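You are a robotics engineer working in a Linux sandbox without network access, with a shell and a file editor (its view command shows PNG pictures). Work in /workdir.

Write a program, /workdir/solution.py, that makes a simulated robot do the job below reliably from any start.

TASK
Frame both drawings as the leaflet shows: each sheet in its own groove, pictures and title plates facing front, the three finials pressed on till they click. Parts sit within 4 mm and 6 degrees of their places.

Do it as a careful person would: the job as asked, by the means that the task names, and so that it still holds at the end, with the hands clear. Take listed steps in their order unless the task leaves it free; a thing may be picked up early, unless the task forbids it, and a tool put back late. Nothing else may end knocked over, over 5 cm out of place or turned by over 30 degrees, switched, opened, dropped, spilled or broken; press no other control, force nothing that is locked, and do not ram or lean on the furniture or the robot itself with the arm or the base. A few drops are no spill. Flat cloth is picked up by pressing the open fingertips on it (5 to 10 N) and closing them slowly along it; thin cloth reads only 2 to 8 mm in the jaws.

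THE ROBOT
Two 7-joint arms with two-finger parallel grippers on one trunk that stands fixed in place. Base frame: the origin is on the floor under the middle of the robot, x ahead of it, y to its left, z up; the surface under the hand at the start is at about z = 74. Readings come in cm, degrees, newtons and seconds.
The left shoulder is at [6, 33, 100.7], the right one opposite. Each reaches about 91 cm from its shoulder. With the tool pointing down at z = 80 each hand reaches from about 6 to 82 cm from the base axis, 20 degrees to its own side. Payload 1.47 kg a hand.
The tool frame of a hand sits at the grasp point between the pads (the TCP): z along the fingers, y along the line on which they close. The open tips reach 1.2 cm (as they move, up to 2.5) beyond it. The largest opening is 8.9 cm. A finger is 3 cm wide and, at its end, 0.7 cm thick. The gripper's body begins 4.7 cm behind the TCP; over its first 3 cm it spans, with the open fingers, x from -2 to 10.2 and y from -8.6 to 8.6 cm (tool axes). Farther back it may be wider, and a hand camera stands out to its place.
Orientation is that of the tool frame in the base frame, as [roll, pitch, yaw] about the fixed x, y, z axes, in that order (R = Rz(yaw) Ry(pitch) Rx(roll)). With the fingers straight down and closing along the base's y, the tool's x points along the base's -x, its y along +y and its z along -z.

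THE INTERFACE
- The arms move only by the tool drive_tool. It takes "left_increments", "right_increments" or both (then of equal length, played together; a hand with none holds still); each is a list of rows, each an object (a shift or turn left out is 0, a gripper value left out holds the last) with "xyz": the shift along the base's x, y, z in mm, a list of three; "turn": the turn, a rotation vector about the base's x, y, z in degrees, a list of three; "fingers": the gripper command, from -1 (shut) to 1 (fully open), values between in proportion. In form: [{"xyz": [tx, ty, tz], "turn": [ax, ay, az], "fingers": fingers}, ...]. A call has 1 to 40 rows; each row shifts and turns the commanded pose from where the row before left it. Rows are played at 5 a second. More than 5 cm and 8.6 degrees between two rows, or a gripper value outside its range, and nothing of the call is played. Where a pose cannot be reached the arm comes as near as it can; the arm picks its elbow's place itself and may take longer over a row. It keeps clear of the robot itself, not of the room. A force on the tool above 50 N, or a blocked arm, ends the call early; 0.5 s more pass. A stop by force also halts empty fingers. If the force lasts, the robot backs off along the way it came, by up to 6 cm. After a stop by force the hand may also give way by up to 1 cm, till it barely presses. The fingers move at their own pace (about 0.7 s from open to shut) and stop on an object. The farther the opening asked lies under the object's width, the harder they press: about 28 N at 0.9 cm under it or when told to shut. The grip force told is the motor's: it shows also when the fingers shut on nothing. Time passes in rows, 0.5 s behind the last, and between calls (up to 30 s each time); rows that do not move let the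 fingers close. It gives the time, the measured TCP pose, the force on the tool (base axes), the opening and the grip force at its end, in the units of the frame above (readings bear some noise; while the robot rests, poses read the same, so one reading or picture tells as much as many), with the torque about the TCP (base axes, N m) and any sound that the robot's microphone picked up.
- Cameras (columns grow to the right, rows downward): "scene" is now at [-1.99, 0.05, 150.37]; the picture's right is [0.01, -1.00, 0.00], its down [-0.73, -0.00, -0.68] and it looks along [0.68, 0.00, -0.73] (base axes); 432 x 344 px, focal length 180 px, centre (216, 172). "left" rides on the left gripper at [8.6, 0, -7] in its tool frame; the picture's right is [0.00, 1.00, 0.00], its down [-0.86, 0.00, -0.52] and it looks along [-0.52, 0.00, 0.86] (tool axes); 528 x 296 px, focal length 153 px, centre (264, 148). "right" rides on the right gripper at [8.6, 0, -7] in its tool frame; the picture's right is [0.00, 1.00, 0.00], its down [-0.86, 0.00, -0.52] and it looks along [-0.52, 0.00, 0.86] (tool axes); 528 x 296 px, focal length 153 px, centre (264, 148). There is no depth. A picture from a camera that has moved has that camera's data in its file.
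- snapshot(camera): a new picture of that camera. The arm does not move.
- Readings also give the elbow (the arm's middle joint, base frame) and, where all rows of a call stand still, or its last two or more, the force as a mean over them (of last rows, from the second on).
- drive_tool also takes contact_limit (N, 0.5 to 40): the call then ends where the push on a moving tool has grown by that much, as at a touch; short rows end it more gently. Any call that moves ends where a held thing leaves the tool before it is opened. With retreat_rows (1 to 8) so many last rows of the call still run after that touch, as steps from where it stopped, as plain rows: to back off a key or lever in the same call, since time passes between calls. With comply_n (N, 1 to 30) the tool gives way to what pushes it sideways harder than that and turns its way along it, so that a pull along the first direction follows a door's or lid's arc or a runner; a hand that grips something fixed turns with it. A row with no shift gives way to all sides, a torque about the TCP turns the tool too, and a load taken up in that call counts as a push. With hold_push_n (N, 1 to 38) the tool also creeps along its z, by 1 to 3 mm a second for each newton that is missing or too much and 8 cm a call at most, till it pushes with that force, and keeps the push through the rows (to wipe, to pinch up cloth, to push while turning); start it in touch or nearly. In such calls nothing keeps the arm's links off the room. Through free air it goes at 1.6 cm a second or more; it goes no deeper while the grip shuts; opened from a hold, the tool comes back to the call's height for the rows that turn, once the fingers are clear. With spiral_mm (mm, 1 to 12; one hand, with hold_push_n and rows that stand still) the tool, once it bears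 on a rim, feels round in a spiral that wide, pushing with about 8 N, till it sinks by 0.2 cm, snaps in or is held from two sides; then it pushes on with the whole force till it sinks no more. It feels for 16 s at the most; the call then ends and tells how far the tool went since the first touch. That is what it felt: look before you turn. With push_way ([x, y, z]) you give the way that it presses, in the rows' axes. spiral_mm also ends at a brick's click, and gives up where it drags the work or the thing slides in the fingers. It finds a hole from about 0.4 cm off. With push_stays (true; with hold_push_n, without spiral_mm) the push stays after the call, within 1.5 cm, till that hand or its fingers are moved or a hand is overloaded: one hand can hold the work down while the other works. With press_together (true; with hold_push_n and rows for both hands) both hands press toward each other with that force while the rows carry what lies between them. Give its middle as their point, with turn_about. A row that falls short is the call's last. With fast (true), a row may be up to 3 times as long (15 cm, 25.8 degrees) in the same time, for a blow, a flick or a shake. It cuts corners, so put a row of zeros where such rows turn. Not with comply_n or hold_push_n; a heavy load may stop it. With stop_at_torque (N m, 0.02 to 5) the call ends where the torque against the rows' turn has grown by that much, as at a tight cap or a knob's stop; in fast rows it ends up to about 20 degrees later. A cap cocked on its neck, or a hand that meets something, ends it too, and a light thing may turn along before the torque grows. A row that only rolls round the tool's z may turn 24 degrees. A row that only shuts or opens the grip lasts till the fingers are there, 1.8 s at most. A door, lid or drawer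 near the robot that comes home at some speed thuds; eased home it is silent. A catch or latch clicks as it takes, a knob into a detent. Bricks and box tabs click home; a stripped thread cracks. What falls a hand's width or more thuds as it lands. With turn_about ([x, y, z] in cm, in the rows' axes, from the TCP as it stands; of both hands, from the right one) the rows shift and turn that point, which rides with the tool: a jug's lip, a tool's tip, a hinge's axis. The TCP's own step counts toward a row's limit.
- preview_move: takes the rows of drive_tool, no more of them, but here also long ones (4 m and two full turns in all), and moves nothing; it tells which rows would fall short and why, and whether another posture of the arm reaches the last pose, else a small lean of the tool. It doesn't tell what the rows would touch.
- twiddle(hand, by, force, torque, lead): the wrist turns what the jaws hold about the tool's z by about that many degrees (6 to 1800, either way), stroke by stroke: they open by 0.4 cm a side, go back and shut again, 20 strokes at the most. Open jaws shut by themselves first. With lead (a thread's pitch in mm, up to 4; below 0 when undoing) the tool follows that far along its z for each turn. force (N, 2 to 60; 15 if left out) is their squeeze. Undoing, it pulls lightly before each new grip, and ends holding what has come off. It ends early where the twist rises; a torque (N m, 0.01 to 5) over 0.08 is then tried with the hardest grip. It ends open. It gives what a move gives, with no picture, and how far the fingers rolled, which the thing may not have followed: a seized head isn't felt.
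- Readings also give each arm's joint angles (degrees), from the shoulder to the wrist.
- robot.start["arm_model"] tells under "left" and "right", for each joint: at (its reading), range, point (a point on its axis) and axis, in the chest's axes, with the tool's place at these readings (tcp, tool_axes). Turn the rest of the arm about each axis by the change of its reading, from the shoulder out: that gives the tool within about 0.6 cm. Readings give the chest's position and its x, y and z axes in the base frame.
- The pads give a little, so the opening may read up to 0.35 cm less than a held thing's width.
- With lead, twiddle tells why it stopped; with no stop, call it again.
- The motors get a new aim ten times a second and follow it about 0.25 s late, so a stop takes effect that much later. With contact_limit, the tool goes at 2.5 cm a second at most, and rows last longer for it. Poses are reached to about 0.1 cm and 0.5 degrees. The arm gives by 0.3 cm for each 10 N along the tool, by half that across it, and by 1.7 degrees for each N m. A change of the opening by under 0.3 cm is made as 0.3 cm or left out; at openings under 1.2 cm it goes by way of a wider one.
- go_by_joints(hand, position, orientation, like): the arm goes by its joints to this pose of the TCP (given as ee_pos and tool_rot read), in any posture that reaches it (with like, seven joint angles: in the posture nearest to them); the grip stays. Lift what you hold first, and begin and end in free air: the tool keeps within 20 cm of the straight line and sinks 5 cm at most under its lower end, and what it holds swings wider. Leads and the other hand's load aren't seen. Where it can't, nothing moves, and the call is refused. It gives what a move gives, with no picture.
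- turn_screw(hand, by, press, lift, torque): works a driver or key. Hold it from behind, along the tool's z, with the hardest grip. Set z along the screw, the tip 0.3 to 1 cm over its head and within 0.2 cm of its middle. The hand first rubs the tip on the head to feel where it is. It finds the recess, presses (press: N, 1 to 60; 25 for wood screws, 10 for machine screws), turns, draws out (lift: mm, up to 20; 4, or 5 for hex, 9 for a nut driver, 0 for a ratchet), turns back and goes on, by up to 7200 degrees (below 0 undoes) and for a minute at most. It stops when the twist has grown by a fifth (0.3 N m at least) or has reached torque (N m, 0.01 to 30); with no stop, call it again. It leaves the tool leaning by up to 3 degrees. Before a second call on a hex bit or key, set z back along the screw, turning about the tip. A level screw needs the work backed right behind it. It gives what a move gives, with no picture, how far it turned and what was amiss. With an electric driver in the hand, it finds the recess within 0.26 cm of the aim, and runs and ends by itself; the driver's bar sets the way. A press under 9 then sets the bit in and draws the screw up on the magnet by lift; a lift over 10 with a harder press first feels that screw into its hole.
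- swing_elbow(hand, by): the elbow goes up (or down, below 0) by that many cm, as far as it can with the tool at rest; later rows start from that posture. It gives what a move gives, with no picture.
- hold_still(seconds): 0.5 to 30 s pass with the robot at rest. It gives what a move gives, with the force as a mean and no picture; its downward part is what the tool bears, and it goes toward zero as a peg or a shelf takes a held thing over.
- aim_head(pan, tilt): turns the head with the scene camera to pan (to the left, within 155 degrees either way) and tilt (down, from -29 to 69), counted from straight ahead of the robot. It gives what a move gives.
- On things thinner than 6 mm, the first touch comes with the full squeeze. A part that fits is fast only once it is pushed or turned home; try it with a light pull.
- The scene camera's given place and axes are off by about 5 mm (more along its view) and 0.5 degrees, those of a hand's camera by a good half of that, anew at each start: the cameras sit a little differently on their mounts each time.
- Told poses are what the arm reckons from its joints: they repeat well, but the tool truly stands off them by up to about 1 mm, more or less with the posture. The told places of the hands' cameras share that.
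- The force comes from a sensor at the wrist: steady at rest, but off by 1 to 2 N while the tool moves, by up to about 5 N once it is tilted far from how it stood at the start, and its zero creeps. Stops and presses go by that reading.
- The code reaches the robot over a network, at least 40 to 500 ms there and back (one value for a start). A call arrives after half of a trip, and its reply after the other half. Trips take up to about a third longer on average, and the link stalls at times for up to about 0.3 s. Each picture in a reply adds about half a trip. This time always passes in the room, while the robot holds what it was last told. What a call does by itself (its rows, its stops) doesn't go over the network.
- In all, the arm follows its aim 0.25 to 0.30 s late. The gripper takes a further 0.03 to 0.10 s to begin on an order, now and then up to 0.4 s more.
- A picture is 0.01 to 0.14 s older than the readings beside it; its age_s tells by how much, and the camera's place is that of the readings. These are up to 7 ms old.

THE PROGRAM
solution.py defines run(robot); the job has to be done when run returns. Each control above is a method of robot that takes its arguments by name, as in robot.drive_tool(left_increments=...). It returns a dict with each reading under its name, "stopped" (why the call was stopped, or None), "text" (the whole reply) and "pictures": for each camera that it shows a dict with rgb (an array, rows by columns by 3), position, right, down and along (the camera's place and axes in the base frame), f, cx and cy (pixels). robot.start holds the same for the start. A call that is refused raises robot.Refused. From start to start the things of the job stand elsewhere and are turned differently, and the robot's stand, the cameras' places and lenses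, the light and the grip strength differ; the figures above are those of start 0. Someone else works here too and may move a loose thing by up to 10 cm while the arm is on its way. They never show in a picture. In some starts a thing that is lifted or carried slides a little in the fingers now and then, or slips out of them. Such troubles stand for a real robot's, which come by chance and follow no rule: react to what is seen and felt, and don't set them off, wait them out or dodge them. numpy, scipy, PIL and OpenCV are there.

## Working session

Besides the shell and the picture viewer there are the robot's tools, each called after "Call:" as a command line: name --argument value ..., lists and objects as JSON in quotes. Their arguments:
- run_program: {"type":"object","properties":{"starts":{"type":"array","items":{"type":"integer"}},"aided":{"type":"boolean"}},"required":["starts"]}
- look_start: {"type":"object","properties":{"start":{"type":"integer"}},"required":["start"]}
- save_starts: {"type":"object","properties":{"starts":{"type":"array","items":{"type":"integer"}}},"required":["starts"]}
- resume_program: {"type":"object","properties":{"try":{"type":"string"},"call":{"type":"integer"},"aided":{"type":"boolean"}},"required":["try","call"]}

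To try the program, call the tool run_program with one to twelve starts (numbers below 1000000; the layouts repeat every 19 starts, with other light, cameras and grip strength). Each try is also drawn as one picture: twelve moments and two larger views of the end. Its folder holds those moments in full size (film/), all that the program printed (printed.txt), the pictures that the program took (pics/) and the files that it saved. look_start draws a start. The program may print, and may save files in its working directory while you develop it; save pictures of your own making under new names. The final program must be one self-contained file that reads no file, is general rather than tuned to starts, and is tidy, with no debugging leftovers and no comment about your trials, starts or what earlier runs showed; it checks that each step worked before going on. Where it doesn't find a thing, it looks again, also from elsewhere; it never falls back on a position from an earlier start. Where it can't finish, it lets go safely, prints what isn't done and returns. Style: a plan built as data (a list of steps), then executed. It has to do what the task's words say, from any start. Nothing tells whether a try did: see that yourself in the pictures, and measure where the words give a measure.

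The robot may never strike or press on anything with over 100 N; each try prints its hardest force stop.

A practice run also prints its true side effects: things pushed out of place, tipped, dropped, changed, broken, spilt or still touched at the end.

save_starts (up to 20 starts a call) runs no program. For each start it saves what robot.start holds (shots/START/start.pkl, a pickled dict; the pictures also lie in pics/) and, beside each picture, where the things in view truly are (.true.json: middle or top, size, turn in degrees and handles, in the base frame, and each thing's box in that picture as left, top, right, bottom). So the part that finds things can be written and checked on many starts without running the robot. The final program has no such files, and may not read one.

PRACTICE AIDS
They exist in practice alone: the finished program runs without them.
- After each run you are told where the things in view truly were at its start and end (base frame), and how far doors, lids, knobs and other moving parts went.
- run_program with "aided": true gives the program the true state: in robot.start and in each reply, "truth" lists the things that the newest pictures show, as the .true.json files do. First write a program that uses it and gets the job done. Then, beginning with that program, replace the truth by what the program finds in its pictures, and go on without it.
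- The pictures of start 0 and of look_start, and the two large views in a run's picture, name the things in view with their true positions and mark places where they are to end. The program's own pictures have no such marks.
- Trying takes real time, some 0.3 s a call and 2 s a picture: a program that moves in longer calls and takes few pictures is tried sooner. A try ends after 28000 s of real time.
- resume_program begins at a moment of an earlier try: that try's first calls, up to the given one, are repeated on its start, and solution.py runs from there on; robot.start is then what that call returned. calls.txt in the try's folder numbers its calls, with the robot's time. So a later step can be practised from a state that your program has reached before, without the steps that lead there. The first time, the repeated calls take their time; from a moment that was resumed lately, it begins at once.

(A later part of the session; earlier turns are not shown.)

```bash
cd /workdir && cat src/i_find.py
```

```text
# ---------------------------------------------------------------------------- finding parts

Sighting = namedtuple("Sighting", "pose merit")


def home_of(shop, part):
    return shop.racks[part.side].pose @ part.home


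def seat_of(shop, part):
    return shop.plinth.pose @ part.seat


def about_middle(shape, turn):
    return pose(shape.middle) @ turn @ pose(-shape.middle)


def underside(shape, at):
    return apply(at, shape.corners)[:, 2].min()


def settled(shop, part, at):
    """The pose, put right where the part nearly rests in one of its usual ways; else None."""
    up = at[2, :3]
    downs = [sign * rest[2, :3] for rest in part.kind.rests for sign in ((1,) if rest is SAME else (1, -1))]
    if part.kind is KNOB:
        downs = [Z, np.r_[np.sin(np.radians(85)) * unit(up[:2] + 1e-9), np.cos(np.radians(85))]]
    nearest = max(downs, key=lambda way: way @ up)
    change = about_middle(part.shape, pose(axes=Rotation.align_vectors([up], [nearest])[0].as_matrix()))
    if np.linalg.norm(apply(change, part.shape.corners) - part.shape.corners, axis=1).max() > 0.8:
        return None
    at = at @ change
    ground = shop.ground(apply(at, part.shape.filling))[:, 2].max()
    gap = underside(part.shape, at) - ground
    return moved(at, -gap * Z) if abs(gap) < 0.7 else None


def sight(shop, part, views, evidence, start):
    """Fits a loose part to the views. Its merit, up to 1, tells how well edges and colour agree; glass needs less of both."""
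    others, lever = shop.things(part), np.degrees(0.3 / part.shape.radius)
    power = 0.28 if part.kind is PANE else 0.5

    def fitted(at, spread, bonus):
        fit = fit_edges([(part.shape, SAME)], at, spread, views, others, pose(apply(at, part.shape.middle)))
        support, length = (np.array([fit.support, fit.length]) - evidence.borrowed(fit)).clip(0)
        edges = support / (length + 1e-3) * support / (support + 2) * (apply(fit.pose, part.shape.middle)[0] < TABLE_BACK - 2)
        sunk = max(TABLE - 0.15 - underside(part.shape, fit.pose), 0)
        return Sighting(fit.pose, bonus - 0.3 * sunk + (edges * evidence.overlap(Placed(part.shape, fit.pose))) ** power)

    free = fitted(start, [0.3] * 3 + [2 * lever] * 3, 0.0)
    rests = [settled(shop, part, at) for at in (free.pose, start)]
    resting = [fitted(at, [0.2, 0.2, 0.04, 0.2, 0.2, lever], 0.05) for at in rests if at is not None]
    return max([free] + resting, key=lambda seen: seen.merit)


def best_way_round(shop, part, views, evidence, at):
    """The best sighting near a pose, also with the part turned end for end and rolled over."""
    turns = [SAME] if at[2, 2] > 0.9 else [SAME, spin(at[2, :3] * (1, 1, 0), 180)]
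    if part.shape.flat:
        turns = [SAME, spin(Y, 90)]
    rolls = [SAME, spin(Z, 90)] if part.shape is POST else [SAME]
    starts = [at @ about_middle(part.shape, turn @ roll) for turn in turns for roll in rolls]
    return max((sight(shop, part, views, evidence, start) for start in starts), key=lambda seen: seen.merit)


def beneath(part, at):
    """Whether a lost part was last seen right over this pose, so that it may have dropped into it."""
    return part.last_seen is not None and np.linalg.norm(between(at, part.last_seen)[0][:2]) < 3 and apart(at, part.last_seen)[1] < 25


def hunt(shop, part, views, about=None, within=None):
    """The likeliest place of a loose part in the views, on the whole table or near a spot."""
    evidence, shape = Evidence(views, part.shape.colours[0], shop.things(part)), part.shape
    spots = shop.spots(min(1.0, shape.radius / 4), about, within)
    starts = [at for rest in part.kind.rests for at in evidence.sweep(shape, [rest], spots, 2)]
    tumble = np.r_[[shape.radius / 10] * 3, 8, 8, 8]
    tumbled = evidence.sweep(shape, part.kind.rests, spots + 0.4 * shape.radius * Z, 1) + starts[::2]
    if shape.radius > 3:
        scattered = [evidence.improve(shape, at, 1.5 * tumble) for at in evidence.scatter(shape, spots, 16)]
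        tumbled += evidence.choose(shape, np.array(scattered), 4)
    starts += [evidence.improve(shape, evidence.improve(shape, start, tumble), tumble / 2) for start in tumbled]
    starts += [at for at in (home_of(shop, part), seat_of(shop, part)) if beneath(part, at)]
    best = max((sight(shop, part, views, evidence, start) for start in starts), key=lambda seen: seen.merit)
    return max(best, best_way_round(shop, part, views, evidence, best.pose), key=lambda seen: seen.merit)


def presence(shop, part, views, at):
    """How well the views show the part at a pose: above 0.45 if it is there."""
    others = shop.things(part)
    fit = fit_edges([(part.shape, SAME)], at, [0.08, 0.08, 0.05, 1.2, 0.3, 0.5], views, others)
    if COLOURS[part.shape.colours[0]].faint:
        return fit.share + 0.15
    return fit.share + 0.2 * Evidence(views, part.shape.colours[0], others).on(part.shape.filling, fit.pose[None])[0]


def pieces_of(shop, body):
    return [(body.shape, SAME)] + [(part.shape, part.place) for part in shop.carried_by(body) if part.kind is not PANE]


def refit(shop, body, views, start, spread, about=None, focus=np.inf):
    """Fits a rack or the plinth, with all that stands in it."""
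    return fit_edges(pieces_of(shop, body), start, spread, views, shop.things(body, *shop.carried_by(body)), about, focus)


def find_stand(shop, body, views, spots, yaws):
    """Looks for a rack or the plinth on these spots of the table; tells whether it is there."""
    evidence = Evidence(views, body.shape.colours[0], shop.things(body, *shop.carried_by(body)))
    top, starts = body.level, []
    for found in evidence.sweep(body.shape, [SAME], spots, 3, yaws):
        if body is shop.plinth:
            found = evidence.improve(body.shape, levelled(found, top), np.array([1, 1, 0, 0, 0, 4]))
            starts += [found, found @ HALF_TURN]
        else:
            starts += [levelled(found, top) @ shift(x, y) for x in (-2, 0, 2) for y in (-2, 0, 2)]
    fits = [refit(shop, body, views, start, [1, 1, 0.1, 0.1, 0.1, 3]) for start in starts]
    fit = max(fits, key=lambda fit: fit.support * fit.share)
    if body.known:
        kept = refit(shop, body, views, body.pose, [0.2, 0.2, 0.1, 0.1, 0.1, 0.5])
        if kept.support * kept.share > 0.85 * fit.support * fit.share:
            return True
    if fit.share > 0.55:
        body.put(levelled(fit.pose, top))
        body.complaints = 0
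    return fit.share > 0.55


def find_stands(shop):
    """Finds racks and plinth with the scene camera, turning the head where one does not show."""
    missing = shop.stands
    for aim in (None, (0, 55), (20, 50), (-20, 50)):
        if aim is not None:
            shop.link.call("aim_head", pan=aim[0], tilt=aim[1])
        views, spots = [shop.look("scene")], shop.spots(1.0)
        spots[:, 2] = TABLE
        for body in list(missing):
            sign = next((SIGNS[side] for side, one in shop.racks.items() if one is body), 0)
            if find_stand(shop, body, views, spots[sign * spots[:, 1] >= 10 * abs(sign)], (0,) if sign else range(0, 180, 12)):
                missing.remove(body)
        if not missing:
            return views[0]
    raise Trouble(f"the {missing[0].name} is not to be seen")


def anchor(shop, body, view, spot):
    """Puts a rack or the plinth where a close view has it, most exactly near a spot. Raises if it has been moved."""
    start = levelled(body.pose, body.level)
    about = pose(spot, start[:3, :3])
    fit = refit(shop, body, [view], start, [0.2, 0.2, 0.015, 0.04, 0.04, 0.6], about)
    if fit.length < 25:
        return fit
    if fit.share < 0.56:
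        wide = refit(shop, body, [view], start, [0.8, 0.8, 0.015, 0.04, 0.04, 3.0], about)
        fit = wide if wide.share > fit.share + 0.08 else fit
    if fit.share < 0.52 - 0.08 * body.complaints:
        body.complaints += 1
        raise Trouble(f"the {body.name} is not where it was")
    body.put(refit(shop, body, [view], fit.pose, [0.15, 0.15, 0.05, 0.15, 0.15, 0.3], about, focus=8).pose)
    return fit


def stripes(view, others, at):
    """How strongly the +x face of a post at this pose shows grooves; None where the view does not tell."""
    across = np.arange(-2, 2, 0.1) * GROOVE_PITCH
    points = apply(at, corners([1.1], across, np.arange(1.5, 12.6, 1.0))).reshape(len(across), -1, 3)
    pixels, depth = view.project(points)
    seen = view.shows(pixels, depth).all(axis=0) & ~view.hidden(points[::13].reshape(-1, 3), others).reshape(4, -1).any(axis=0)
    seen &= unit(view.pose[:3, 3] - points[20, 5]) @ at[:3, 0] > 0.3
    seen &= np.linalg.norm(pixels[-1] - pixels[0], axis=1) > 11
    if seen.sum() < 3:
        return None
    lightness = view.sample(view.tints[0], pixels[:, seen])
    lightness -= np.polynomial.polynomial.polyvander(across, 1) @ np.polynomial.polynomial.polyfit(across, lightness, 1)
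    return float(np.abs((lightness * np.exp(2j * np.pi * across / GROOVE_PITCH)[:, None]).mean()))


def grooves_turned(shop, part, views):
    """Whether an end post has its grooves on the other side than thought; None where the views do not tell."""
    faces = [[stripes(view, shop.things(part), part.pose @ turn) for view in views] for turn in (SAME, HALF_TURN)]
    front, back = (max((value for value in face if value is not None), default=None) for face in faces)
    if front is not None and back is not None:
        return back > front
    if front is not None or back is not None:
        return front < 0.025 if back is None else back > 0.025
    return None


def ink(shop, part, views, at):
    """How much darker than its paper the front of a drawing at this pose is, on a grid; NaN where no view shows it."""
    points = apply(at, corners(np.linspace(-4.2, 4.2, 15), [-SHEET_THICKNESS / 2], np.linspace(2, 12, 18)))
    total, count = np.zeros(len(points)), np.zeros(len(points))
    for view in views:
        pixels, depth = view.project(points)
        seen = view.shows(pixels, depth) & ~view.hidden(points, shop.things(part))
        if unit(points.mean(axis=0) - view.pose[:3, 3]) @ at[:3, 1] > 0.35 and seen.mean() > 0.5:
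            lightness = view.sample(cv2.GaussianBlur(view.tints[0], (0, 0), 0.3 * view.focal / depth.mean()), pixels)
            total, count = total + seen * (np.median(lightness[seen]) - lightness), count + seen
    return total / np.where(count > 0, count, np.nan)


def lettering(shop, part, views, at):
    """For each view of the front of a plate at this pose, how much more it ripples where its title is than below that."""
    rows = np.r_[np.linspace(0.65, 1.25, 4), np.linspace(-0.45, 0.15, 4)]
    points = apply(at, corners(np.linspace(-2.3, 2.3, 38), [-0.15], rows))
    for view in views:
        pixels, depth = view.project(points)
        seen = view.shows(pixels, depth) & ~view.hidden(points, shop.things(part))
        if unit(points.mean(axis=0) - view.pose[:3, 3]) @ at[:3, 1] > 0.4 and view.focal > 3.5 * depth.mean() and seen.mean() > 0.8:
            lightness = view.sample(view.tints[0], pixels).reshape(-1, len(rows))
            ripple = np.median(np.abs(lightness - cv2.GaussianBlur(lightness, (1, 19), 3)), axis=0)
            yield ripple[:4].mean() - ripple[4:].mean()


def resemblance(shop, part, views, at):
    """From -0.5 to 0.5, how well the views show the part's picture or title at this pose; 0 if they do not tell."""
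    if part.picture is None:
        told = [*lettering(shop, part, views, at)]
        return np.clip(np.mean(told) / 0.02 - 0.17, -0.5, 0.5) if told else 0.0
    both = np.array([part.picture, ink(shop, part, views, at)])
    both = both[:, ~np.isnan(both).any(axis=0)]
    if both.shape[1] < 80:
        return 0.0
    (learnt, shared), (_, seen) = np.cov(both)
    return shared / np.sqrt(learnt * max(seen, 0.2 * learnt)) - 0.5


def right_way_round(shop, part, views, at, before):
    """Of the poses with the same outline, the one that is turned least from before, unless its face says otherwise.
    A plain sheet has its top at its higher end."""
    def merit(turned):
        told = resemblance(shop, part, views, turned) if part.faced else turned[2, 2]
        return told - 0.0005 * apart(turned, before)[1]

    turns = [SAME] + [about_middle(part.shape, spin(axis, 180)) for axis in (X, Y, Z) if part.shape.flat]
    return max((at @ turn for turn in turns), key=merit)


def lodge(shop, part):
    """Where a loose part stands just as in its home or its seat, it is taken to be there.
    A plate may lean too far in its slot, so it is not taken to be seated."""
    places = [(shop.racks[part.side], part.home)] + [(shop.plinth, part.seat)] * (part.kind.name != "plate")
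    for (carrier, place), turn in itertools.product(places, part.kind.alike):
        there = carrier.pose @ place @ turn
        tilt = np.degrees(np.arccos(min(there[:3, 2] @ part.pose[:3, 2], 1)))
        if np.linalg.norm(apply(there, part.shape.middle) - part.middle) < 0.4 and tilt < 6 and apart(there, part.pose)[1] < 15:
            part.put(there, carrier)


def folds_near(shop, part, views):
    """Points beside a part that the cloth on the table may take up."""
    outline = apply(part.pose, part.shape.corners)
    low, high = outline.min(axis=0) - 3, outline.max(axis=0) + 3
    points = corners(np.arange(low[0], high[0], 0.6), np.arange(low[1], high[1], 0.6), TABLE + np.arange(0.2, 5, 0.6))
    points = points[part.shape.distance(apply(inverse(part.pose), points)) > 0]
    return points[Evidence(views, "cloth", shop.things()).at(points) > 0.6]


def recheck_stands(shop, views, spot):
    """A rack or the plinth near a spot may have been nudged."""
    for body in shop.stands:
        if body.shape.distance(apply(inverse(body.pose), spot)) < 12:
            start = levelled(body.pose, body.level)
            fit = refit(shop, body, views, start, [0.4, 0.4, 0.015, 0.04, 0.04, 1.2])
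            if fit.share > 0.55 and fit.length > 100:
                body.put(fit.pose)


def inspect(shop, part):
    """Looks at a loose part from several sides and notes how it lies; tells whether it was there."""
    hand, used = shop.hands_for(part.middle)[0], []
    views = overview(shop, hand, part.middle, (0, 45)) if part.kind.name == "plate" else []
    for count in range(1, 6):
        tool = viewpoint(shop, hand, part, used, 15 + 0.8 * part.shape.radius)
        if tool is None:
            break
        used.append(tool)
        try:
            travel(shop, hand, tool, FULL_OPENING)
        except Trouble:
            continue
        views.append(shop.look(hand.side))
        if count >= 2 and len(views) >= 2:
            recheck_stands(shop, views, part.middle)
            evidence = Evidence(views, part.shape.colours[0], shop.things(part))
            seen = best_way_round(shop, part, views, evidence, part.pose)
            if seen.merit < 0.72:
                seen = max(seen, hunt(shop, part, views, part.middle, 13), key=lambda one: one.merit)
            if seen.merit > 0.5:
                part.put(right_way_round(shop, part, views, seen.pose, part.pose))
                turned_over = grooves_turned(shop, part, views) if part.kind is END_POST else False
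                if turned_over:
                    part.put(part.pose @ HALF_TURN)
                unread = part.faced and part.pose[2, 1] < 0.7 and resemblance(shop, part, views, part.pose) == 0
                if turned_over is not None and seen.merit > 0.8 - 0.05 * count and not (unread and count < 5):
                    part.folds = folds_near(shop, part, views)
                    lodge(shop, part)
                    return True
    return False


def overview(shop, hand, spot, sides=(0, 45, 90)):
    """Views of the table around a spot, from above and from aslant."""
    views = []
    for side in sides:
        tilt = 25 * max(1 - abs(side) / 75, 0)
        back = heading(side * hand.sign) * (2.5 - side / 14) - 9.5 * X
        goal = hand.chain.within_reach(pointing_down(np.r_[spot[:2], 100.0] + back, side * hand.sign, tilt))
        try:
            travel(shop, hand, above(shop, hand, moved(goal, -3 * Z), FULL_OPENING), FULL_OPENING)
            views.append(shop.look(hand.side))
        except Trouble:
            continue
    return views


def survey(shop):
    """Finds the racks, the plinth and the parts, and learns how the cameras sit on their mounts."""
    for hand in shop.hands.values():
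        hand.swing_home()
    for part in shop.parts.values():
        part.place, part.carrier = part.home, shop.racks[part.side]
    scene, views = find_stands(shop), {}
    for side, hand in shop.hands.items():
        views[side] = [shop.look(side)] + overview(shop, hand, shop.racks[side].pose[:3, 3], (90, 45, 0, -60))
        park(shop, hand)
        if len(views[side]) < 4:
            raise Trouble(f"the {side} rack could not be looked over")
        learn_mount(shop, views[side][1:], [shop.racks[side], shop.plinth])
    learn_mount(shop, [scene], shop.stands, trusted=True)
    shop.leaflet.put(shift(max(body.middle[0] for body in shop.racks.values()) + 15.7, shop.midline, TABLE) @ spin(Y, 30) @ spin(Z, -90))
    spots = shop.spots(2.0) + Z
    blue = Evidence([scene] + views["left"] + views["right"], "cloth", shop.things()).at(spots) > 0.6
    shop.cloth = [Placed(TUFT, pose(spot)) for spot in spots[blue]]
    gone = [part for part in shop.parts.values() if presence(shop, part, views[part.side][1:], part.pose) < 0.45]
    for part in shop.parts.values():
        if part in gone:
            part.lose()
        elif part.kind.name == "drawing":
            part.picture = ink(shop, part, [scene], part.pose)
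    for part in gone:
        seen = hunt(shop, part, views[part.side], part.last_seen[:3, 3], 14 + 2.5 * part.shape.radius)
        if seen.merit > 0.45:
            part.put(seen.pose)


def learn_mount(shop, views, bodies, trusted=False):
    """Calibrates the camera of these views on racks and plinth, whose places improve too unless they are trusted."""
    rough = [1.0, 1.0, 0.3, 0.3, 0.3, 1.5]
    for spread in (rough, [0.25, 0.25, 0.2, 0.3, 0.3, 0.5], [0.1, 0.1, 0.1, 0.15, 0.15, 0.15]):
        sightings = []
        for body in bodies:
            others = shop.things(body)
            pieces = pieces_of(shop, body) if spread is rough else [(body.shape, SAME)]
            fits = [fit_edges(pieces, body.pose, spread, [view], others) for view in views]
            matches = [match for fit in fits if fit.share > 0.45 for match in fit.matches]
            sightings.append((body.pose, ARM_DOUBT if trusted else ON_TABLE, matches))
        for body, at in zip(bodies, calibrate(views[0].camera, sightings)):
            if not trusted:
                body.put(at)
```

```bash
cd /workdir && cat lg.sh; cat tmp/stress.py; head -12 tmp/x2.py; cat cases.py; f() { awk "/STEP $2/{f=1} f; /DONE $2/{exit}" runs/078_start$1/log.txt | grep -v '^   c.*[0-9]  $\|view\|best_way_round\|resemblance\|find_stand\|anchor\|stripes\|presence\|best_lift\|PREVIEW' | sed 's/ \[[0-9.]*s\]//; s/  */ /g' | cut -c1-140; }; f 113 "fit the left mount"; f 113 "fit the middle finial"
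```

```text
# short log of a run: lg.sh 040 [n]
grep -v '^   c\|best_way_round\|resemblance\|find_stand\|anchor\|stripes\|best_lift\|presence\|measure\|choose_carry F\| drag \|REGAIN\|^calls\|^STEP' /workdir/runs/$1*/log.txt | awk '/^ hunt/{h=$0;next} /^ inspect/{if(h)print h; h=""} {print}' | sed 's/ \[[0-9.]*s\]//; s/  */ /g; s/\(left\|right\) \(drawing\|backing\|mount\|pane\|title plate\|finial\) //' | cut -c1-130 | head -${2:-40}
# forced slips for practice: _WANT(name,rng) -> how many times to drop it
import random as _r
_DROPS={}
def _truth_of(shop,part):
    key={'drawing':'study'}.get(part.kind.name,part.kind.name.split()[-1]); c=[t for t in (_T[0] or []) if key in t['name']]
    return [(t['centre'],t['yaw'],t['tilt']) for t in c]
_deliver=deliver
def deliver(shop,hand,part):
    n=_DROPS.get(part.name,0); r=_r.Random(f"{part.name}{n}{_SALT}{shop.link.robot.start['left_ee_pos']}{shop.link.robot.start['pictures']['scene']['f'] if 'scene' in shop.link.robot.start.get('pictures',{}) else 0}")
    if part.carry.stopover or not _WANT(part.name,n,r):
        _DROPS[part.name]=n+(not part.carry.stopover)*99; return _deliver(shop,hand,part)
    _DROPS[part.name]=n+1
    park(shop,shop.other_hand(hand)); path=best_route(shop,hand,hover_over_seat(shop,hand,part))
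    if path is None: return _deliver(shop,hand,part)
    path=stations(hand.aim,*path)[:40]; k=r.randrange(1+len(path)//5,len(path)+1); P=[hand.aim]+path[:k+2]
    rows=[{"xyz":(10*w).tolist(),"turn":t.tolist()} for w,t in map(between,P,P[1:])][:40]; rows[k-1]['fingers']=min(1,2*(hand.opening+1.2)/8.9-1)
    shop.link.call('drive_tool',**{hand.side+'_increments':rows}); hand.aim=hand.pose
    try: hand.fingers(0)
    except Slipped: pass
    _log('RELEASED',part.name,k,len(path),hand.opening); _pk.dump(_state(shop),open(f'state_c{_N[1]}.pkl','wb'))
    raise Slipped('forced')
_locate=locate
def locate(shop,part):
    if not part.known or part.carrier is None: _pk.dump(_state(shop),open(f'state_c{_N[1]}.pkl','wb')); _log('STEP fit the '+part.name,f'c{_N[1]}')
    _locate(shop,part)
_SALT=0
print=_log
_WANT=lambda name,n,r: n<1 and r.random()<(1 if 'plate' in name else 0.15 if 'post' in name else 0.3)
ROUNDS=2; TRIES=3; _SKIP=False
_attempt2=attempt
def attempt(shop,step):
    ok=_attempt2(shop,step); _FAILS[step.words]=_FAILS.get(step.words,0)+(not ok)
    return ok or (_FAILS[step.words]>=2 and 'post' not in step.words)
_FAILS={}
_locate2=locate
def locate(shop,part):
    if 'plate' in part.name and _DROPS.get(part.name):
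        hand=shop.hands[part.side]; spot=part.last_seen[:3,3]; views=[shop.look('scene')]+overview(shop,hand,spot)
        c=[t for v in views for t in v.truth if ('gold' if part.side=='left' else 'silver') in t['name']]
import sys,re,glob
pat=sys.argv[2] if len(sys.argv)>2 else '.'
for d in sorted(glob.glob(f'/workdir/runs/{sys.argv[1]}*')):
    L=open(d+'/log.txt').read().split('\n')
    for i,l in enumerate(L):
        m=re.match(r'RELEASED (.*?) \d',l)
        if not m or not re.search(pat,m[1]): continue
        name=m[1]; o=[]; c=None
        for x in L[i+1:]:
            if x.startswith('STEP') and c is None: c=x.split()[-1]
            if x.startswith(('DONE','FAILED')): o.append(x.split()[0]); break
            if x.startswith(' hunt') and not o: o.append('h'+x.split()[3])
            if x.startswith(' inspect'): o.append('I' if 'True' in x else 'i-'); 
            if x.startswith(' inspect') and 'True' in x and len(o)<4: o.append(re.sub(r'\s+',' ',x.split('err')[-1].split('] yaw')[0]+'] t'+x.split('tilt ')[-1].split()[0]) if 'err' in x else '?')
            if x.startswith(' choose_carry') and 'False [' != x[14:21]: o.append('stop' if ' True ' in x else 'C')
            if x.startswith(' drag'): o.append('drag')
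            if x.startswith(' !drag'): o.append('nodrag')
            if x.startswith(' insert'): o.append('ins')
            if x.startswith(' !insert'): o.append('noins')
        s=' '.join(o); s=re.sub(r'((?:I )+(?:drag|nodrag|stop) )\1+',r'\1* ',s)
        print(d.split('start')[-1],name.replace('left ','l').replace('right ','r'),c,s[:150])
STEP fit the left mount c216
 choose_carry left cost 12.7 hold 0 w 0.3 cam 90 lean 0 -> 92 0 False
 c227 t396.4 drive l n15 [53.37, 17.2, 109.48] F [0.2, 0.4, 0.3] op 0.0 stopped in row 11 (left hand): the held thing thud
 REGAIN
 hunt left mount 0.79 [60.89 24.34 76.7 ] up [ 0.24 -0.97 -0.03]
 inspect left mount True 
 choose_carry False
 best_slide left cost 122 push op 6.0 lean 0 by [-7.6 -2.48 0. ]
 c250 t448.5 drive l n15 [69.99, 24.9, 77.8] F [0.7, 0.7, 0.7] op 6.0 stopped in row 15 (left hand): the force on t 
 c252 t452.8 drive l n17 [66.28, 23.57, 77.95] F [0.6, 0.4, 0.0] op 6.0 stopped in row 10 (left hand): the force on t 
 drag [53.32 21.76 76.78] 3
 hunt left mount 0.80 [57.66 23.72 76.7 ] up [-0.24 0.97 0. ]
 inspect left mount True 
 choose_carry False
 best_slide left cost 107 press op 8.9 lean 25 by [13.15 -7.22 0. ]
 c263 t476.3 drive l n17 [57.59, 29.21, 79.62] F [0.7, 0.7, 1.8] op 8.88 stopped in row 13 (left hand): the force on t 
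 drag [70.81 16.5 76.7 ] 1
 hunt left mount 0.81 [70.46 19.04 76.09] up [ 0.37 0.93 -0. ]
 inspect left mount True 
 choose_carry False
 best_slide left cost 45 push op 6.0 lean 0 by [ -2.55 -24.87 0. ]
 c275 t519.8 drive l n18 [69.29, 26.33, 77.81] F [0.5, 0.1, 0.7] op 6.0 stopped in row 18 (left hand): the force on t 
 drag [67.9 -5.83 76.09] 9
 hunt left mount 0.46 [75.41 4.89 74.17] up [-0. 1. 0.]
 hunt left mount 0.47 [75.38 4.89 74.21] up [0. 1. 0.]
 hunt left mount 0.84 [69.29 11.86 74.24] up [-0. -1. -0.]
 inspect left mount True 
 choose_carry False
 best_slide left cost 64 press op 8.9 lean 8 by [ 3.7 -3.13 0. ]
 c300 t614.1 drive l n17 [67.19, 10.31, 75.61] F [0.6, 0.6, 0.1] op 8.88 stopped in row 13 (left hand): the force on t 
 drag [67.96 11.07 74.24] 89
 hunt left mount 0.88 [69.14 10.7 74.12] up [ 0. 1. -0.]
 inspect left mount True 
 choose_carry False
 best_slide left cost 51 press op 8.9 lean 8 by [ 3.59 -0.89 0. ]
 c312 t648.0 drive l n16 [68.97, 10.76, 75.62] F [1.0, 1.2, 0.8] op 8.88 stopped in row 11 (left hand): the force on t 
 drag [68.42 11.42 74.12] 89
 hunt left mount 0.85 [69.06 9.55 74.08] up [-0. 1. 0.]
 inspect left mount True 
 choose_carry False
 best_slide left cost 30 push op 0.0 lean 0 by [-2.36 -3.23 0. ]
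 c324 t686.3 drive l n15 [74.38, 16.92, 76.32] F [0.2, 0.7, 0.3] op 0.0 stopped in row 15 (left hand): the force on t 
 drag [66.7 6.32 74.08] 54
 inspect left mount True 
 choose_carry False
 best_slide left cost 49 press op 8.9 lean 8 by [ 2.88 -15.4 -0. ]
 c337 t716.3 drive l n17 [69.53, 10.36, 75.61] F [0.4, 0.6, 0.5] op 8.88 stopped in row 13 (left hand): the force on t 
 drag [66.01 -7.47 74.13] 89
 REGAIN
 hunt left mount 0.87 [66.32 -6.08 74.2 ] up [0. 1. 0.]
 inspect left mount True 
 choose_carry left cost 14.2 hold 0 w 0.3 cam 179 lean 20 -> 93 0 False LIFT op 4.0
 c357 t779.0 drive l n15 [67.02, 4.75, 76.33] F [0.0, 1.0, 0.7] op 3.96 stopped in row 15 (left hand): the force on t 
 measure left mount moved in tool [ 0.25 -0.08 0.9 0.15 0.51 -0.22] over seat [-0.51 -0.45 16. -0.13 0.61] 
 measure left mount moved in tool [ 0.12 0.07 -0. -0.11 -0.82 0.24] over seat [ 0.04 0.04 14.66 -0.01 -0.68] 
 c374 t819.8 drive l n24 [52.49, 7.93, 104.0] F [0.7, 0.6, 0.2] op 0.28 stopped in row 3 (left hand): the force on th 
 insert left mount height 0.86
 seated left mount share 0.73 len 54 off [-0.01 0.62 0.16] 0.3
DONE fit the left mount
STEP fit the middle finial c543
 choose_carry left cost 0.4 hold 0 w 1.9 cam -15 lean 0 -> -27 0 False
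 REGAIN
 hunt middle finial 0.54 [55.63 19.1 74.97] up [-1. -0.04 0.09]
 hunt middle finial 0.68 [55.7 19.18 74.95] up [-1. -0.04 0.09]
 hunt middle finial 0.69 [55.72 19.13 74.97] up [-1. 0.01 0.09]
 inspect middle finial True 
 choose_carry False
FAILED fit the middle finial
STEP fit the middle finial c570
 hunt middle finial 0.68 [55.68 19.17 74.95] up [-1. 0.02 0.09]
 hunt middle finial 0.69 [55.72 19.15 74.96] up [-1. -0. 0.09]
 inspect middle finial True 
 choose_carry False
 best_slide left cost 35 press op 0.0 lean 30 by [ 5.05 -3.25 0. ]
 c584 t1243.6 drive l n27 [55.89, 19.24, 78.62] F [0.6, 0.4, 0.0] op 0.0 stopped in row 22 (left hand): the force on t 
 drag [60.76 15.9 74.96] 162
 inspect middle finial True 
 choose_carry left cost 19.7 hold 3 w 1.9 cam -16 lean 5 -> -90 16 True
 c602 t1307.3 drive l n19 [38.61, 32.44, 93.77] F [0.3, 0.4, 0.0] op 0.0 stopped in row 15 (left hand): the held thing thud, thud
 REGAIN
 hunt middle finial 0.66 [46.77 37.57 74.97] up [-1. -0.04 0.09]
 hunt middle finial 0.75 [46.82 37.56 74.96] up [-0.97 0.21 0.09]
 inspect middle finial True 
 choose_carry False
 best_slide left cost 32 press op 0.0 lean 30 by [-3.34 2.2 0. ]
 c626 t1376.3 drive l n17 [46.85, 37.66, 78.32] F [0.7, 0.5, -0.4] op 0.0 stopped in row 14 (left hand): the force on t 
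 drag [43.47 39.76 74.96] -93
 inspect middle finial True 
 choose_carry left cost 46.1 hold 7 w 1.9 cam 79 lean 40 -> 32 45 False
 measure middle finial moved in tool [ 0.04 -0.01 0.06 0.01 0.06 0.02] over seat [ 0.38 -0.22 4.03 -0.02 0.73] 
 measure middle finial moved in tool [ 0.01 -0.01 -0.02 0.01 0.03 0. ] over seat [-0.03 0.07 1.89 0.22 0.3 ] 
 c650 t1433.5 drive l n7 [54.87, 3.38, 94.35] F [0.1, 0.8, 0.9] op 1.93 stopped in row 7 (left hand): the force on th 
 insert middle finial height 0.19
 seated middle finial share 0.80 len 22 off [-0.04 0.07 0.14] 1.3
 seated middle finial share 0.75 len 13 off [-0.03 0.01 -0.03] 1.3
 c659 t1447.9 drive l n9 [53.17, 2.07, 96.7] F [0.9, 0.4, -0.1] op 0.0 stopped in row 8 (left hand): the force on th 
 c662 t1453.7 drive l n5 [53.21, 2.03, 96.54] F [-0.7, 2.1, 15.1] op 0.0 snap
DONE fit the middle finial
```

```bash
cd /workdir && cat src/h_motion.py src/j_plinth.py
```

```text
# ---------------------------------------------------------------------------- getting about

CEILING, ROOM, SLIDE = 116.0, 1.8, 2.4
HAND_CAMERA = pose((8.6, 0, -7)) @ spin(Y, -31) @ spin(Z, 90)


def crossings(start, goal):
    """Lists of poses that lead to the goal: turning the short way, and with a whole turn more either way."""
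    yield [goal]
    for whole in sorted((-360, 360), key=lambda turn: turn * between(start, goal)[1][2]):
        shares = np.linspace(0, 1, 7)[1:]
        yield [pose(at[:3, 3], (spin(Z, whole * share) @ at)[:3, :3]) for share in shares for at in [blend(start, goal, share)]]


def routes(shop, hand, goal, opening):
    """Paths that rise, cross clear of everything and come down to the goal, each with the joints at its end."""
    load = shop.carried_by(hand)
    obstacles = shop.obstacles(hand, *load)
    fingers = gripper(round(max(opening, hand.opening), 1))

    def clear(tool):
        return obstacles.gap(fingers, tool) > ROOM and all(
            obstacles.gap(part.shape, moved(tool @ part.place, -sag * Z)) > 0.5 * ROOM for part in load for sag in (0, SLIDE))

    start, reach = hand.aim, hand.chain.within_reach
    for leap, which in itertools.product((40, 90), range(3)):
        for height in np.arange(min(start[2, 3], goal[2, 3]), CEILING, 2.0):
            top, end = (at_height(at, max(at[2, 3], height)) for at in (start, goal))
            across = [reach(at) for at in [top] + stations(top, *list(crossings(top, end))[which])]
            if all(map(clear, across[::-1])):
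                path = [reach(at) for at in stations(start, top)] + across[1:]
                path += [reach(at) for at in stations(end, goal)[:-1]] + [goal]
                joints = hand.chain.follow(path, hand.joints, leap)
                if joints is not None:
                    yield path, joints
                    break


def best_route(shop, hand, goal, opening=None, onward=()):
    """The first route that ends in a posture from which the way leads on through other poses, or None."""
    for path, joints in routes(shop, hand, goal, opening or 0.0):
        if hand.chain.follow(map(hand.chain.within_reach, stations(goal, *onward)), joints) is not None and hand.gets_along(path):
            return path
    return None


def travel(shop, hand, goal, opening=None, onward=()):
    """Goes to a pose in free air, by way of the park where the arm's posture does not lead there."""
    park(shop, shop.other_hand(hand))
    path = best_route(shop, hand, goal, opening, onward)
    if path is None:
        park(shop, hand)
        path = best_route(shop, hand, goal, opening, onward) or best_route(shop, hand, goal, opening)
    if path is None:
        raise Trouble(f"the {hand.side} hand finds no way to {np.round(goal[:3, 3])}")
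    if hand.move(*path, opening=opening, rest=1):
        raise Trouble(f"the {hand.side} hand was stopped on its way")
    way, turn = apart(hand.pose, goal)
    if way > 0.6 or turn > 2.5:
        hand.aim = hand.pose
        raise Trouble(f"the {hand.side} hand fell short of {np.round(goal[:3, 3])}")


def way_out(tool):
    """The steepest direction in the plane of the pads."""
    return unit(Z - tool[2, 1] * tool[:3, 1])


def above(shop, hand, tool, opening, way=Z):
    """The lowest pose over a tool pose at which the gripper has room all round."""
    obstacles = shop.obstacles(hand, *shop.carried_by(hand))
    rise = next((z for z in np.arange(3.0, 20.0) if obstacles.gap(gripper(opening), moved(tool, z * way)) > ROOM + 0.2), 20.0)
    return hand.chain.within_reach(moved(tool, rise * way))


def park(shop, hand):
    """Takes a hand out of the way and sets its posture right again."""
    if apart(hand.aim, hand.park)[0] > 1:
        top = at_height(hand.aim, hand.park[2, 3])
        plain = [*map(hand.chain.within_reach, stations(hand.aim, top)), pose(hand.park[:3, 3], top[:3, :3])]
        if hand.move(*(best_route(shop, hand, hand.park) or plain)) or hand.pose[2, 3] < hand.park[2, 3] - 9:
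            raise Trouble(f"the {hand.side} hand does not get out of the way")
    if np.abs(hand.joints - hand.rest).max() > 20 or apart(hand.pose, hand.aim)[0] > 1:
        hand.swing_home()


def postures(hand, tool, obstacles):
    """The joint angles in which an arm comes to a pose from its park, turning one way round or the other."""
    for way in itertools.islice(crossings(hand.park, moved(tool, 10 * Z)), 2):
        path = [*map(hand.chain.within_reach, stations(hand.park, *way, pace=12, sweep=24)), tool]
        joints = hand.chain.follow(path, hand.rest, leap=70)
        if joints is not None and (lean(tool) < 25 or min(obstacles.gap(*arm) for arm in limbs(hand.chain, joints)[1:]) > 0):
            yield joints


def discomfort(hand, tool, obstacles):
    """What speaks against the posture that a pose needs; infinite where the arm does not get there."""
    efforts = []
    for joints in postures(hand, tool, obstacles):
        efforts.append(strain(joints))
        if abs(joints[6]) < 150:
            break
    return min(efforts, default=np.inf)


def viewpoint(shop, hand, part, used, distance):
    """A tool pose from which the hand's camera sees a part well, and otherwise than from the used ones."""
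    obstacles, others = shop.obstacles(hand), shop.things(part)
    points, choices = apply(part.pose, part.shape.filling), []
    for side, tilt, farther in itertools.product(range(0, 360, 30), (25, 0, -15), (0, 4, 9, 15)):
        tool = pointing_down((0, 0, 0), side, tilt)
        eye = tool @ HAND_CAMERA
        tool = moved(tool, part.middle - eye[:3, 3] - (distance + farther) * eye[:3, 2])
        if obstacles.gap(gripper(FULL_OPENING), tool) > ROOM + 0.2:
            eye = tool @ HAND_CAMERA
            again = max([eye[:3, 2] @ (at @ HAND_CAMERA)[:3, 2] for at in used], default=0.0)
            cost = 40 * screened(eye[:3, 3], points, others).mean() + 0.8 * farther + 50 * max(again - 0.6, 0)
            cost += 12 * part.faced * max(0.55 - eye[:3, 2] @ part.pose[:3, 1], 0)
            choices.append((cost + 0.02 * apart(hand.aim, tool)[1], tool))
    best = (np.inf, None)
    for cost, tool in sorted(choices, key=lambda choice: choice[0]):
        if cost > best[0]:
            break
        best = min(best, (cost + discomfort(hand, tool, obstacles), tool), key=lambda choice: choice[0])
    return best[1]


Grasp = namedtuple("Grasp", "cost tool")
Carry = namedtuple("Carry", "cost hand hold take leave stopover lift", defaults=[None] * 6)
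RISES = (0.0, 1.5, 3.0, 5.0, 8.0, 12.0)
MOST_LEAN = 62


class Stance:
    """A part at one pose, and how well a hand can hold it there.

    It may be let go `slack` above that pose, and has to be held just so from `mouth` above it.
    """

    def __init__(self, shop, hand, part, at, slack=0.0, mouth=0.0):
        self.hand, self.part, self.at, self.mouth, self.grasps = hand, part, at, mouth, {}
        self.obstacles, self.itself = shop.obstacles(hand, part), Obstacles([Placed(part.shape, at)])
        self.floors = np.linspace(0, slack, 12 if slack else 1)

    def tools(self, hold):
        return [tool for turn in self.part.kind.alike for tool in [self.at @ turn @ hold.tool] if lean(tool) < MOST_LEAN]

    def gap(self, hold, tool):
        return min(self.obstacles.gap(gripper(opening), tool) for opening in (hold.opening, hold.width))

    def objections(self, hold, tool):
        """The cost of leaning, of turning the hand, of a grip that has failed and of cloth between the fingers."""
        pinched = np.abs(apply(inverse(tool), self.part.folds) - 0.7 * Z) < (1.7, hold.opening / 2 + 0.4, 2.1)
        return (0.25 * lean(tool) + 0.03 * apart(tool, self.hand.aim)[1] + self.part.failures(self.hand, tool)
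                + 8 * np.sqrt(pinched.all(axis=1).sum()))

    def grasp(self, hold):
        """The best turn of a hold, with its cost."""
        key = (hold.tool.tobytes(), hold.opening)
        if key in self.grasps:
            return self.grasps[key]
        best = Grasp(np.inf, None)
        for cost, tool in sorted(((self.objections(hold, tool), tool) for tool in self.tools(hold)), key=lambda pair: pair[0]):
            floor = next((z for z in self.floors if self.gap(hold, moved(tool, z * Z)) > 0.12), None) if cost < best.cost else None
            way = way_out(tool)
            if floor is None or min(self.itself.gap(gripper(hold.opening), moved(tool, z * way)) for z in RISES) < 0.05:
                continue
            gap = min(self.gap(hold, moved(tool, floor * Z + z * way)) for z in RISES[1:])
            if gap > 0.12:
                cost += 20 * max(0.6 - gap, 0) + 15 * floor / (self.floors[-1] + 0.5)
                cost += max(discomfort(self.hand, moved(tool, z * Z), self.obstacles) for z in {floor, max(floor, self.mouth)})
                best = min(best, Grasp(cost, tool), key=lambda grasp: grasp.cost)
        return self.grasps.setdefault(key, best)


def plan_carry(start, target, limit=np.inf):
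    """The best way, cheaper than the limit, to carry a part from one stance to another; or None."""
    best, (familiar, other) = None, sorted((start, target), key=lambda stance: -len(stance.grasps))
    for hold in start.part.kind.holds:
        if hold.cost < limit and other.tools(hold) and hold.cost + familiar.grasp(hold).cost < limit:
            cost = hold.cost + start.grasp(hold).cost + target.grasp(hold).cost
            if cost < limit:
                best, limit = Carry(cost, start.hand, hold, start.grasp(hold).tool, target.grasp(hold).tool), cost
    return best


# ---------------------------------------------------------------------------- sliding things over the table

class Floor:
    """The room that a body has when it is slid over the table or over a rack. Room taken up by cloth counts
    only by the share `firmness`. A state is the place of the body's middle and how far it has turned."""

    ORIGIN, FINE, CELL = np.array([0.0, -80.0]), 4, np.array([1.5, 1.5, 10.0])

    def __init__(self, shop, body, rack=None, firmness=None):
        self.start, self.middle = body.pose, body.middle[:2]
        table = corners((TABLE_FRONT, TABLE_BACK + (6 if rack else 1)), (shop.midline - SAFE_SIDE, TABLE_SIDE), [TABLE])
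        self.map = self.distances(table, shop.things(body, rack))
        if firmness:
            cloth = self.distances(table, shop.cloth)
            self.map = np.minimum(self.map, np.maximum(cloth, 1 + firmness * (cloth - 1)))
        self.footing = self.distances(apply(rack.pose, rack.shape.corners) if rack else table) - 1.5 * bool(rack)
        outline = apply(body.pose, body.shape.corners)[:, :2] - self.middle
        outline = outline[ConvexHull(outline).vertices] @ (1, 1j)
        self.outline = np.concatenate([np.linspace(a, b, 1 + int(abs(b - a) / 1.5)) for a, b in zip(outline, np.roll(outline, 1))])
        self.units = np.array([1, 1, np.radians(body.shape.radius / 2)])

    def cells(self, points):
        return np.round((points[..., :2] - self.ORIGIN) * self.FINE).astype(np.int32).clip(0, (100 * self.FINE - 1, 160 * self.FINE - 1))

    def distances(self, field, things=()):
        """How far each cell lies inside a field and away from the things in it."""
        free = np.zeros((160 * self.FINE, 100 * self.FINE), np.uint8)
        for points, value in [(field, 1)] + [(apply(at, shape.corners), 0) for shape, at in things]:
            cv2.fillConvexPoly(free, cv2.convexHull(self.cells(points)), value)
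        return (cv2.distanceTransform(free, cv2.DIST_L2, 5) - cv2.distanceTransform(1 - free, cv2.DIST_L2, 5)) / self.FINE

    def room(self, states):
        points = (states[..., :2] @ (1, 1j))[..., None] + np.exp(1j * np.radians(states[..., 2:])) * self.outline
        cells, middles = self.cells(np.stack([points.real, points.imag], axis=-1)), self.cells(states)
        return np.minimum(self.map[cells[..., 1], cells[..., 0]].min(axis=-1), self.footing[middles[..., 1], middles[..., 0]])

    def pose(self, state):
        return shift(*state[:2]) @ spin(Z, state[2]) @ shift(*-self.middle) @ self.start

    def state(self, at):
        change = at @ inverse(self.start)
        return np.r_[apply(change, np.r_[self.middle, 0])[:2], bearing(change[:3, 0])]

    def courses(self, goals):
        """For each state that can be reached, cheapest first: its cost and the poses on the way to it."""
        home = np.r_[self.middle, 0]
        low = np.r_[((15, -TABLE_SIDE) - self.middle) // self.CELL[:2], -27].astype(int)
        steps = np.moveaxis(np.indices((48, int(2 * TABLE_SIDE / self.CELL[1]) + 2, 55)), 0, -1)
        states = home + (steps + low) * self.CELL
        rooms = np.array([self.room(layer) for layer in states])
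        least = min(self.room(home) - 0.5, 0.3)
        tolls = np.where(rooms > least, 1 + 3 * (2 - rooms).clip(0) ** 2, np.inf).ravel()
        nodes = np.arange(rooms.size).reshape(rooms.shape)
        pairs = [(np.delete(nodes, -1, axis).ravel(), np.delete(nodes, 0, axis).ravel()) for axis in range(3)]
        costs = np.concatenate([(tolls[a] + tolls[b]) / 2 * size for (a, b), size in zip(pairs, self.CELL * self.units)])
        graph = sparse.csr_matrix((costs, np.concatenate(pairs, axis=1)), shape=(rooms.size,) * 2)
        totals, before = dijkstra(graph, directed=False, indices=nodes[tuple(-low)], return_predecessors=True)
        goals = [goal + (0, 0, whole) for goal in goals for whole in (-360, 0, 360) if abs(goal[2] + whole) < 270]
        ends = [nodes[tuple((np.round((goal - home) / self.CELL).astype(int) - low).clip(0, np.array(nodes.shape) - 1))] for goal in goals]
        for node, goal in sorted(zip(ends, goals), key=lambda pair: totals[pair[0]]):
            if np.isfinite(totals[node]):
                chain = [node]
                while before[chain[-1]] >= 0:
                    chain.append(before[chain[-1]])
                yield totals[node], self.straightened(np.vstack([states.reshape(-1, 3)[chain[::-1]], goal]))

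    def straightened(self, states):
        rooms, first, poses = self.room(states), 0, [self.start]
        while first < len(states) - 1:
            for last in range(len(states) - 1, first, -1):
                line = np.linspace(states[first], states[last], 2 + int(np.linalg.norm((states[last] - states[first]) * self.units)))
                if self.room(line).mean() > min(rooms[first:last + 1].mean(), 2.0) - 0.3 and (
                        self.room(line).min() > min(rooms[first:last + 1].min(), 1.5) - 0.2):
                    break
            poses += map(self.pose, line[1:])
            first = last
        return poses


Shove = namedtuple("Shove", "cost hand hold course", defaults=[None] * 3)


def best_shove(shop, body, course, holds, limit=np.inf):
    """The hand and the hold by which a body is slid the farthest along a course in comfort."""
    best = Shove(limit)
    marks = sorted({*range(0, len(course), 3), len(course) - 1})
    for hand in shop.hands.values():
        obstacles, standing = shop.obstacles(hand, body), Obstacles(shop.things(body, *shop.stands) + shop.cloth)
        for hold in sorted(holds, key=lambda hold: hold.cost):
            tools, fingers = [at @ hold.tool for at in course], gripper(hold.opening)
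            cost = hold.cost + 0.01 * np.dot(apart(tools[0], hand.park), (10, 1)) + 2 * body.failures(hand, tools[0])
            if cost > best.cost or min(obstacles.gap(fingers, moved(tools[0], z * Z)) for z in (0.5, 3, 6)) < 0.4:
                continue
            cost += 15 * max(1.2 - standing.gap(fingers, tools[0]), 0)
            for joints in postures(hand, tools[0], obstacles):
                worst = strain(joints)
                for mark in marks[1:]:
                    joints = hand.chain.follow([tools[mark]], joints)
                    if joints is None or obstacles.gap(fingers, moved(tools[mark], 0.5 * Z)) < 0.4 or cost + worst > best.cost:
                        break
                    worst = max(worst, strain(joints))
                    total = cost + worst + (10 + 40 * (1 - mark / marks[-1]) if mark < marks[-1] else 0)
                    best = min(best, Shove(total, hand, hold, course[:mark + 1]), key=lambda shove: shove.cost)
    return best


def socket_holds():
    """Ways to pinch the plinth between its front and a socket, with the corner of one fingertip in the socket."""
    result = []
    for socket, tilt, side in itertools.product((0, -1, 1), (30, -30), (1, -1)):
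        way = apply(spin(Y, tilt), -Z)
        corner = (socket * POST_PITCH - 0.32 * np.sign(way[0]), -2.08, -0.42)
        tool = frame(corner, way, side * X)
        result.append(Hold(tool @ shift(1.5 * np.sign(tool[2, 0]), 0, -tip_reach(6.2)), 5.05, 6.2, 8 * abs(socket) + 2 * (tool[2, 0] < 0)))
    return result


def shove_plinth(shop, hand, hold, course):
    plinth = shop.plinth
    travel(shop, hand, above(shop, hand, course[0] @ hold.tool, hold.opening), hold.opening, [at @ hold.tool for at in course[::4]])
    anchor(shop, plinth, shop.look(hand.side), apply(course[0] @ hold.tool, 2 * Z))
    error = inverse(course[0]) @ levelled(plinth.pose, PLINTH_TOP)
    tools = [at @ blend(error, SAME, min(i / 6, 1)) @ hold.tool for i, at in enumerate(course)]
    hand.move(moved(tools[0], 1.0 * Z))
    hand.move(tools[0], pace=0.25, contact_limit=3)
    gripped = hand.pose[2, 3] < tools[0][2, 3] + 0.2
    if gripped:
        hand.fingers(0)
        gripped = abs(hand.opening - hold.width) < 0.4
        if gripped:
            with contextlib.suppress(Slipped):
                hand.move(*tools[1:], pace=0.4, contact_limit=25)
            plinth.put(levelled(hand.pose @ inverse(hold.tool), PLINTH_TOP))
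        hand.fingers(hold.opening)
    hand.nudge(7 * Z, rest=1)
    if not gripped:
        raise Trouble("the plinth could not be gripped")
    anchor(shop, plinth, shop.look(hand.side), plinth.middle)


def bring_plinth(shop):
    """Slides the plinth to where both hands work well, with its front to the robot."""
    nearest = min(body.middle[0] for body in shop.racks.values())
    place = shift(np.clip(nearest - 10, 48, 54), shop.midline, PLINTH_TOP) @ spin(Z, -90)
    for _ in range(8):
        shop.plinth.put(levelled(shop.plinth.pose, PLINTH_TOP))
        way, turn = apart(shop.plinth.pose, place)
        if way < 3.5 and turn < 8 and abs(shop.plinth.pose[1, 3] - place[1, 3]) < 1.5:
            return
        floor = Floor(shop, shop.plinth)
        _, course = next(floor.courses([floor.state(moved(place, x * X)) for x in (0, -1.5, -3)]), (None, None))
        shove = course and best_shove(shop, shop.plinth, course, socket_holds())
        if not shove or shove.hand is None:
            raise Trouble("the plinth is hemmed in")
        shove_plinth(shop, *shove[1:])
    raise Trouble("the plinth does not come to its place")
```

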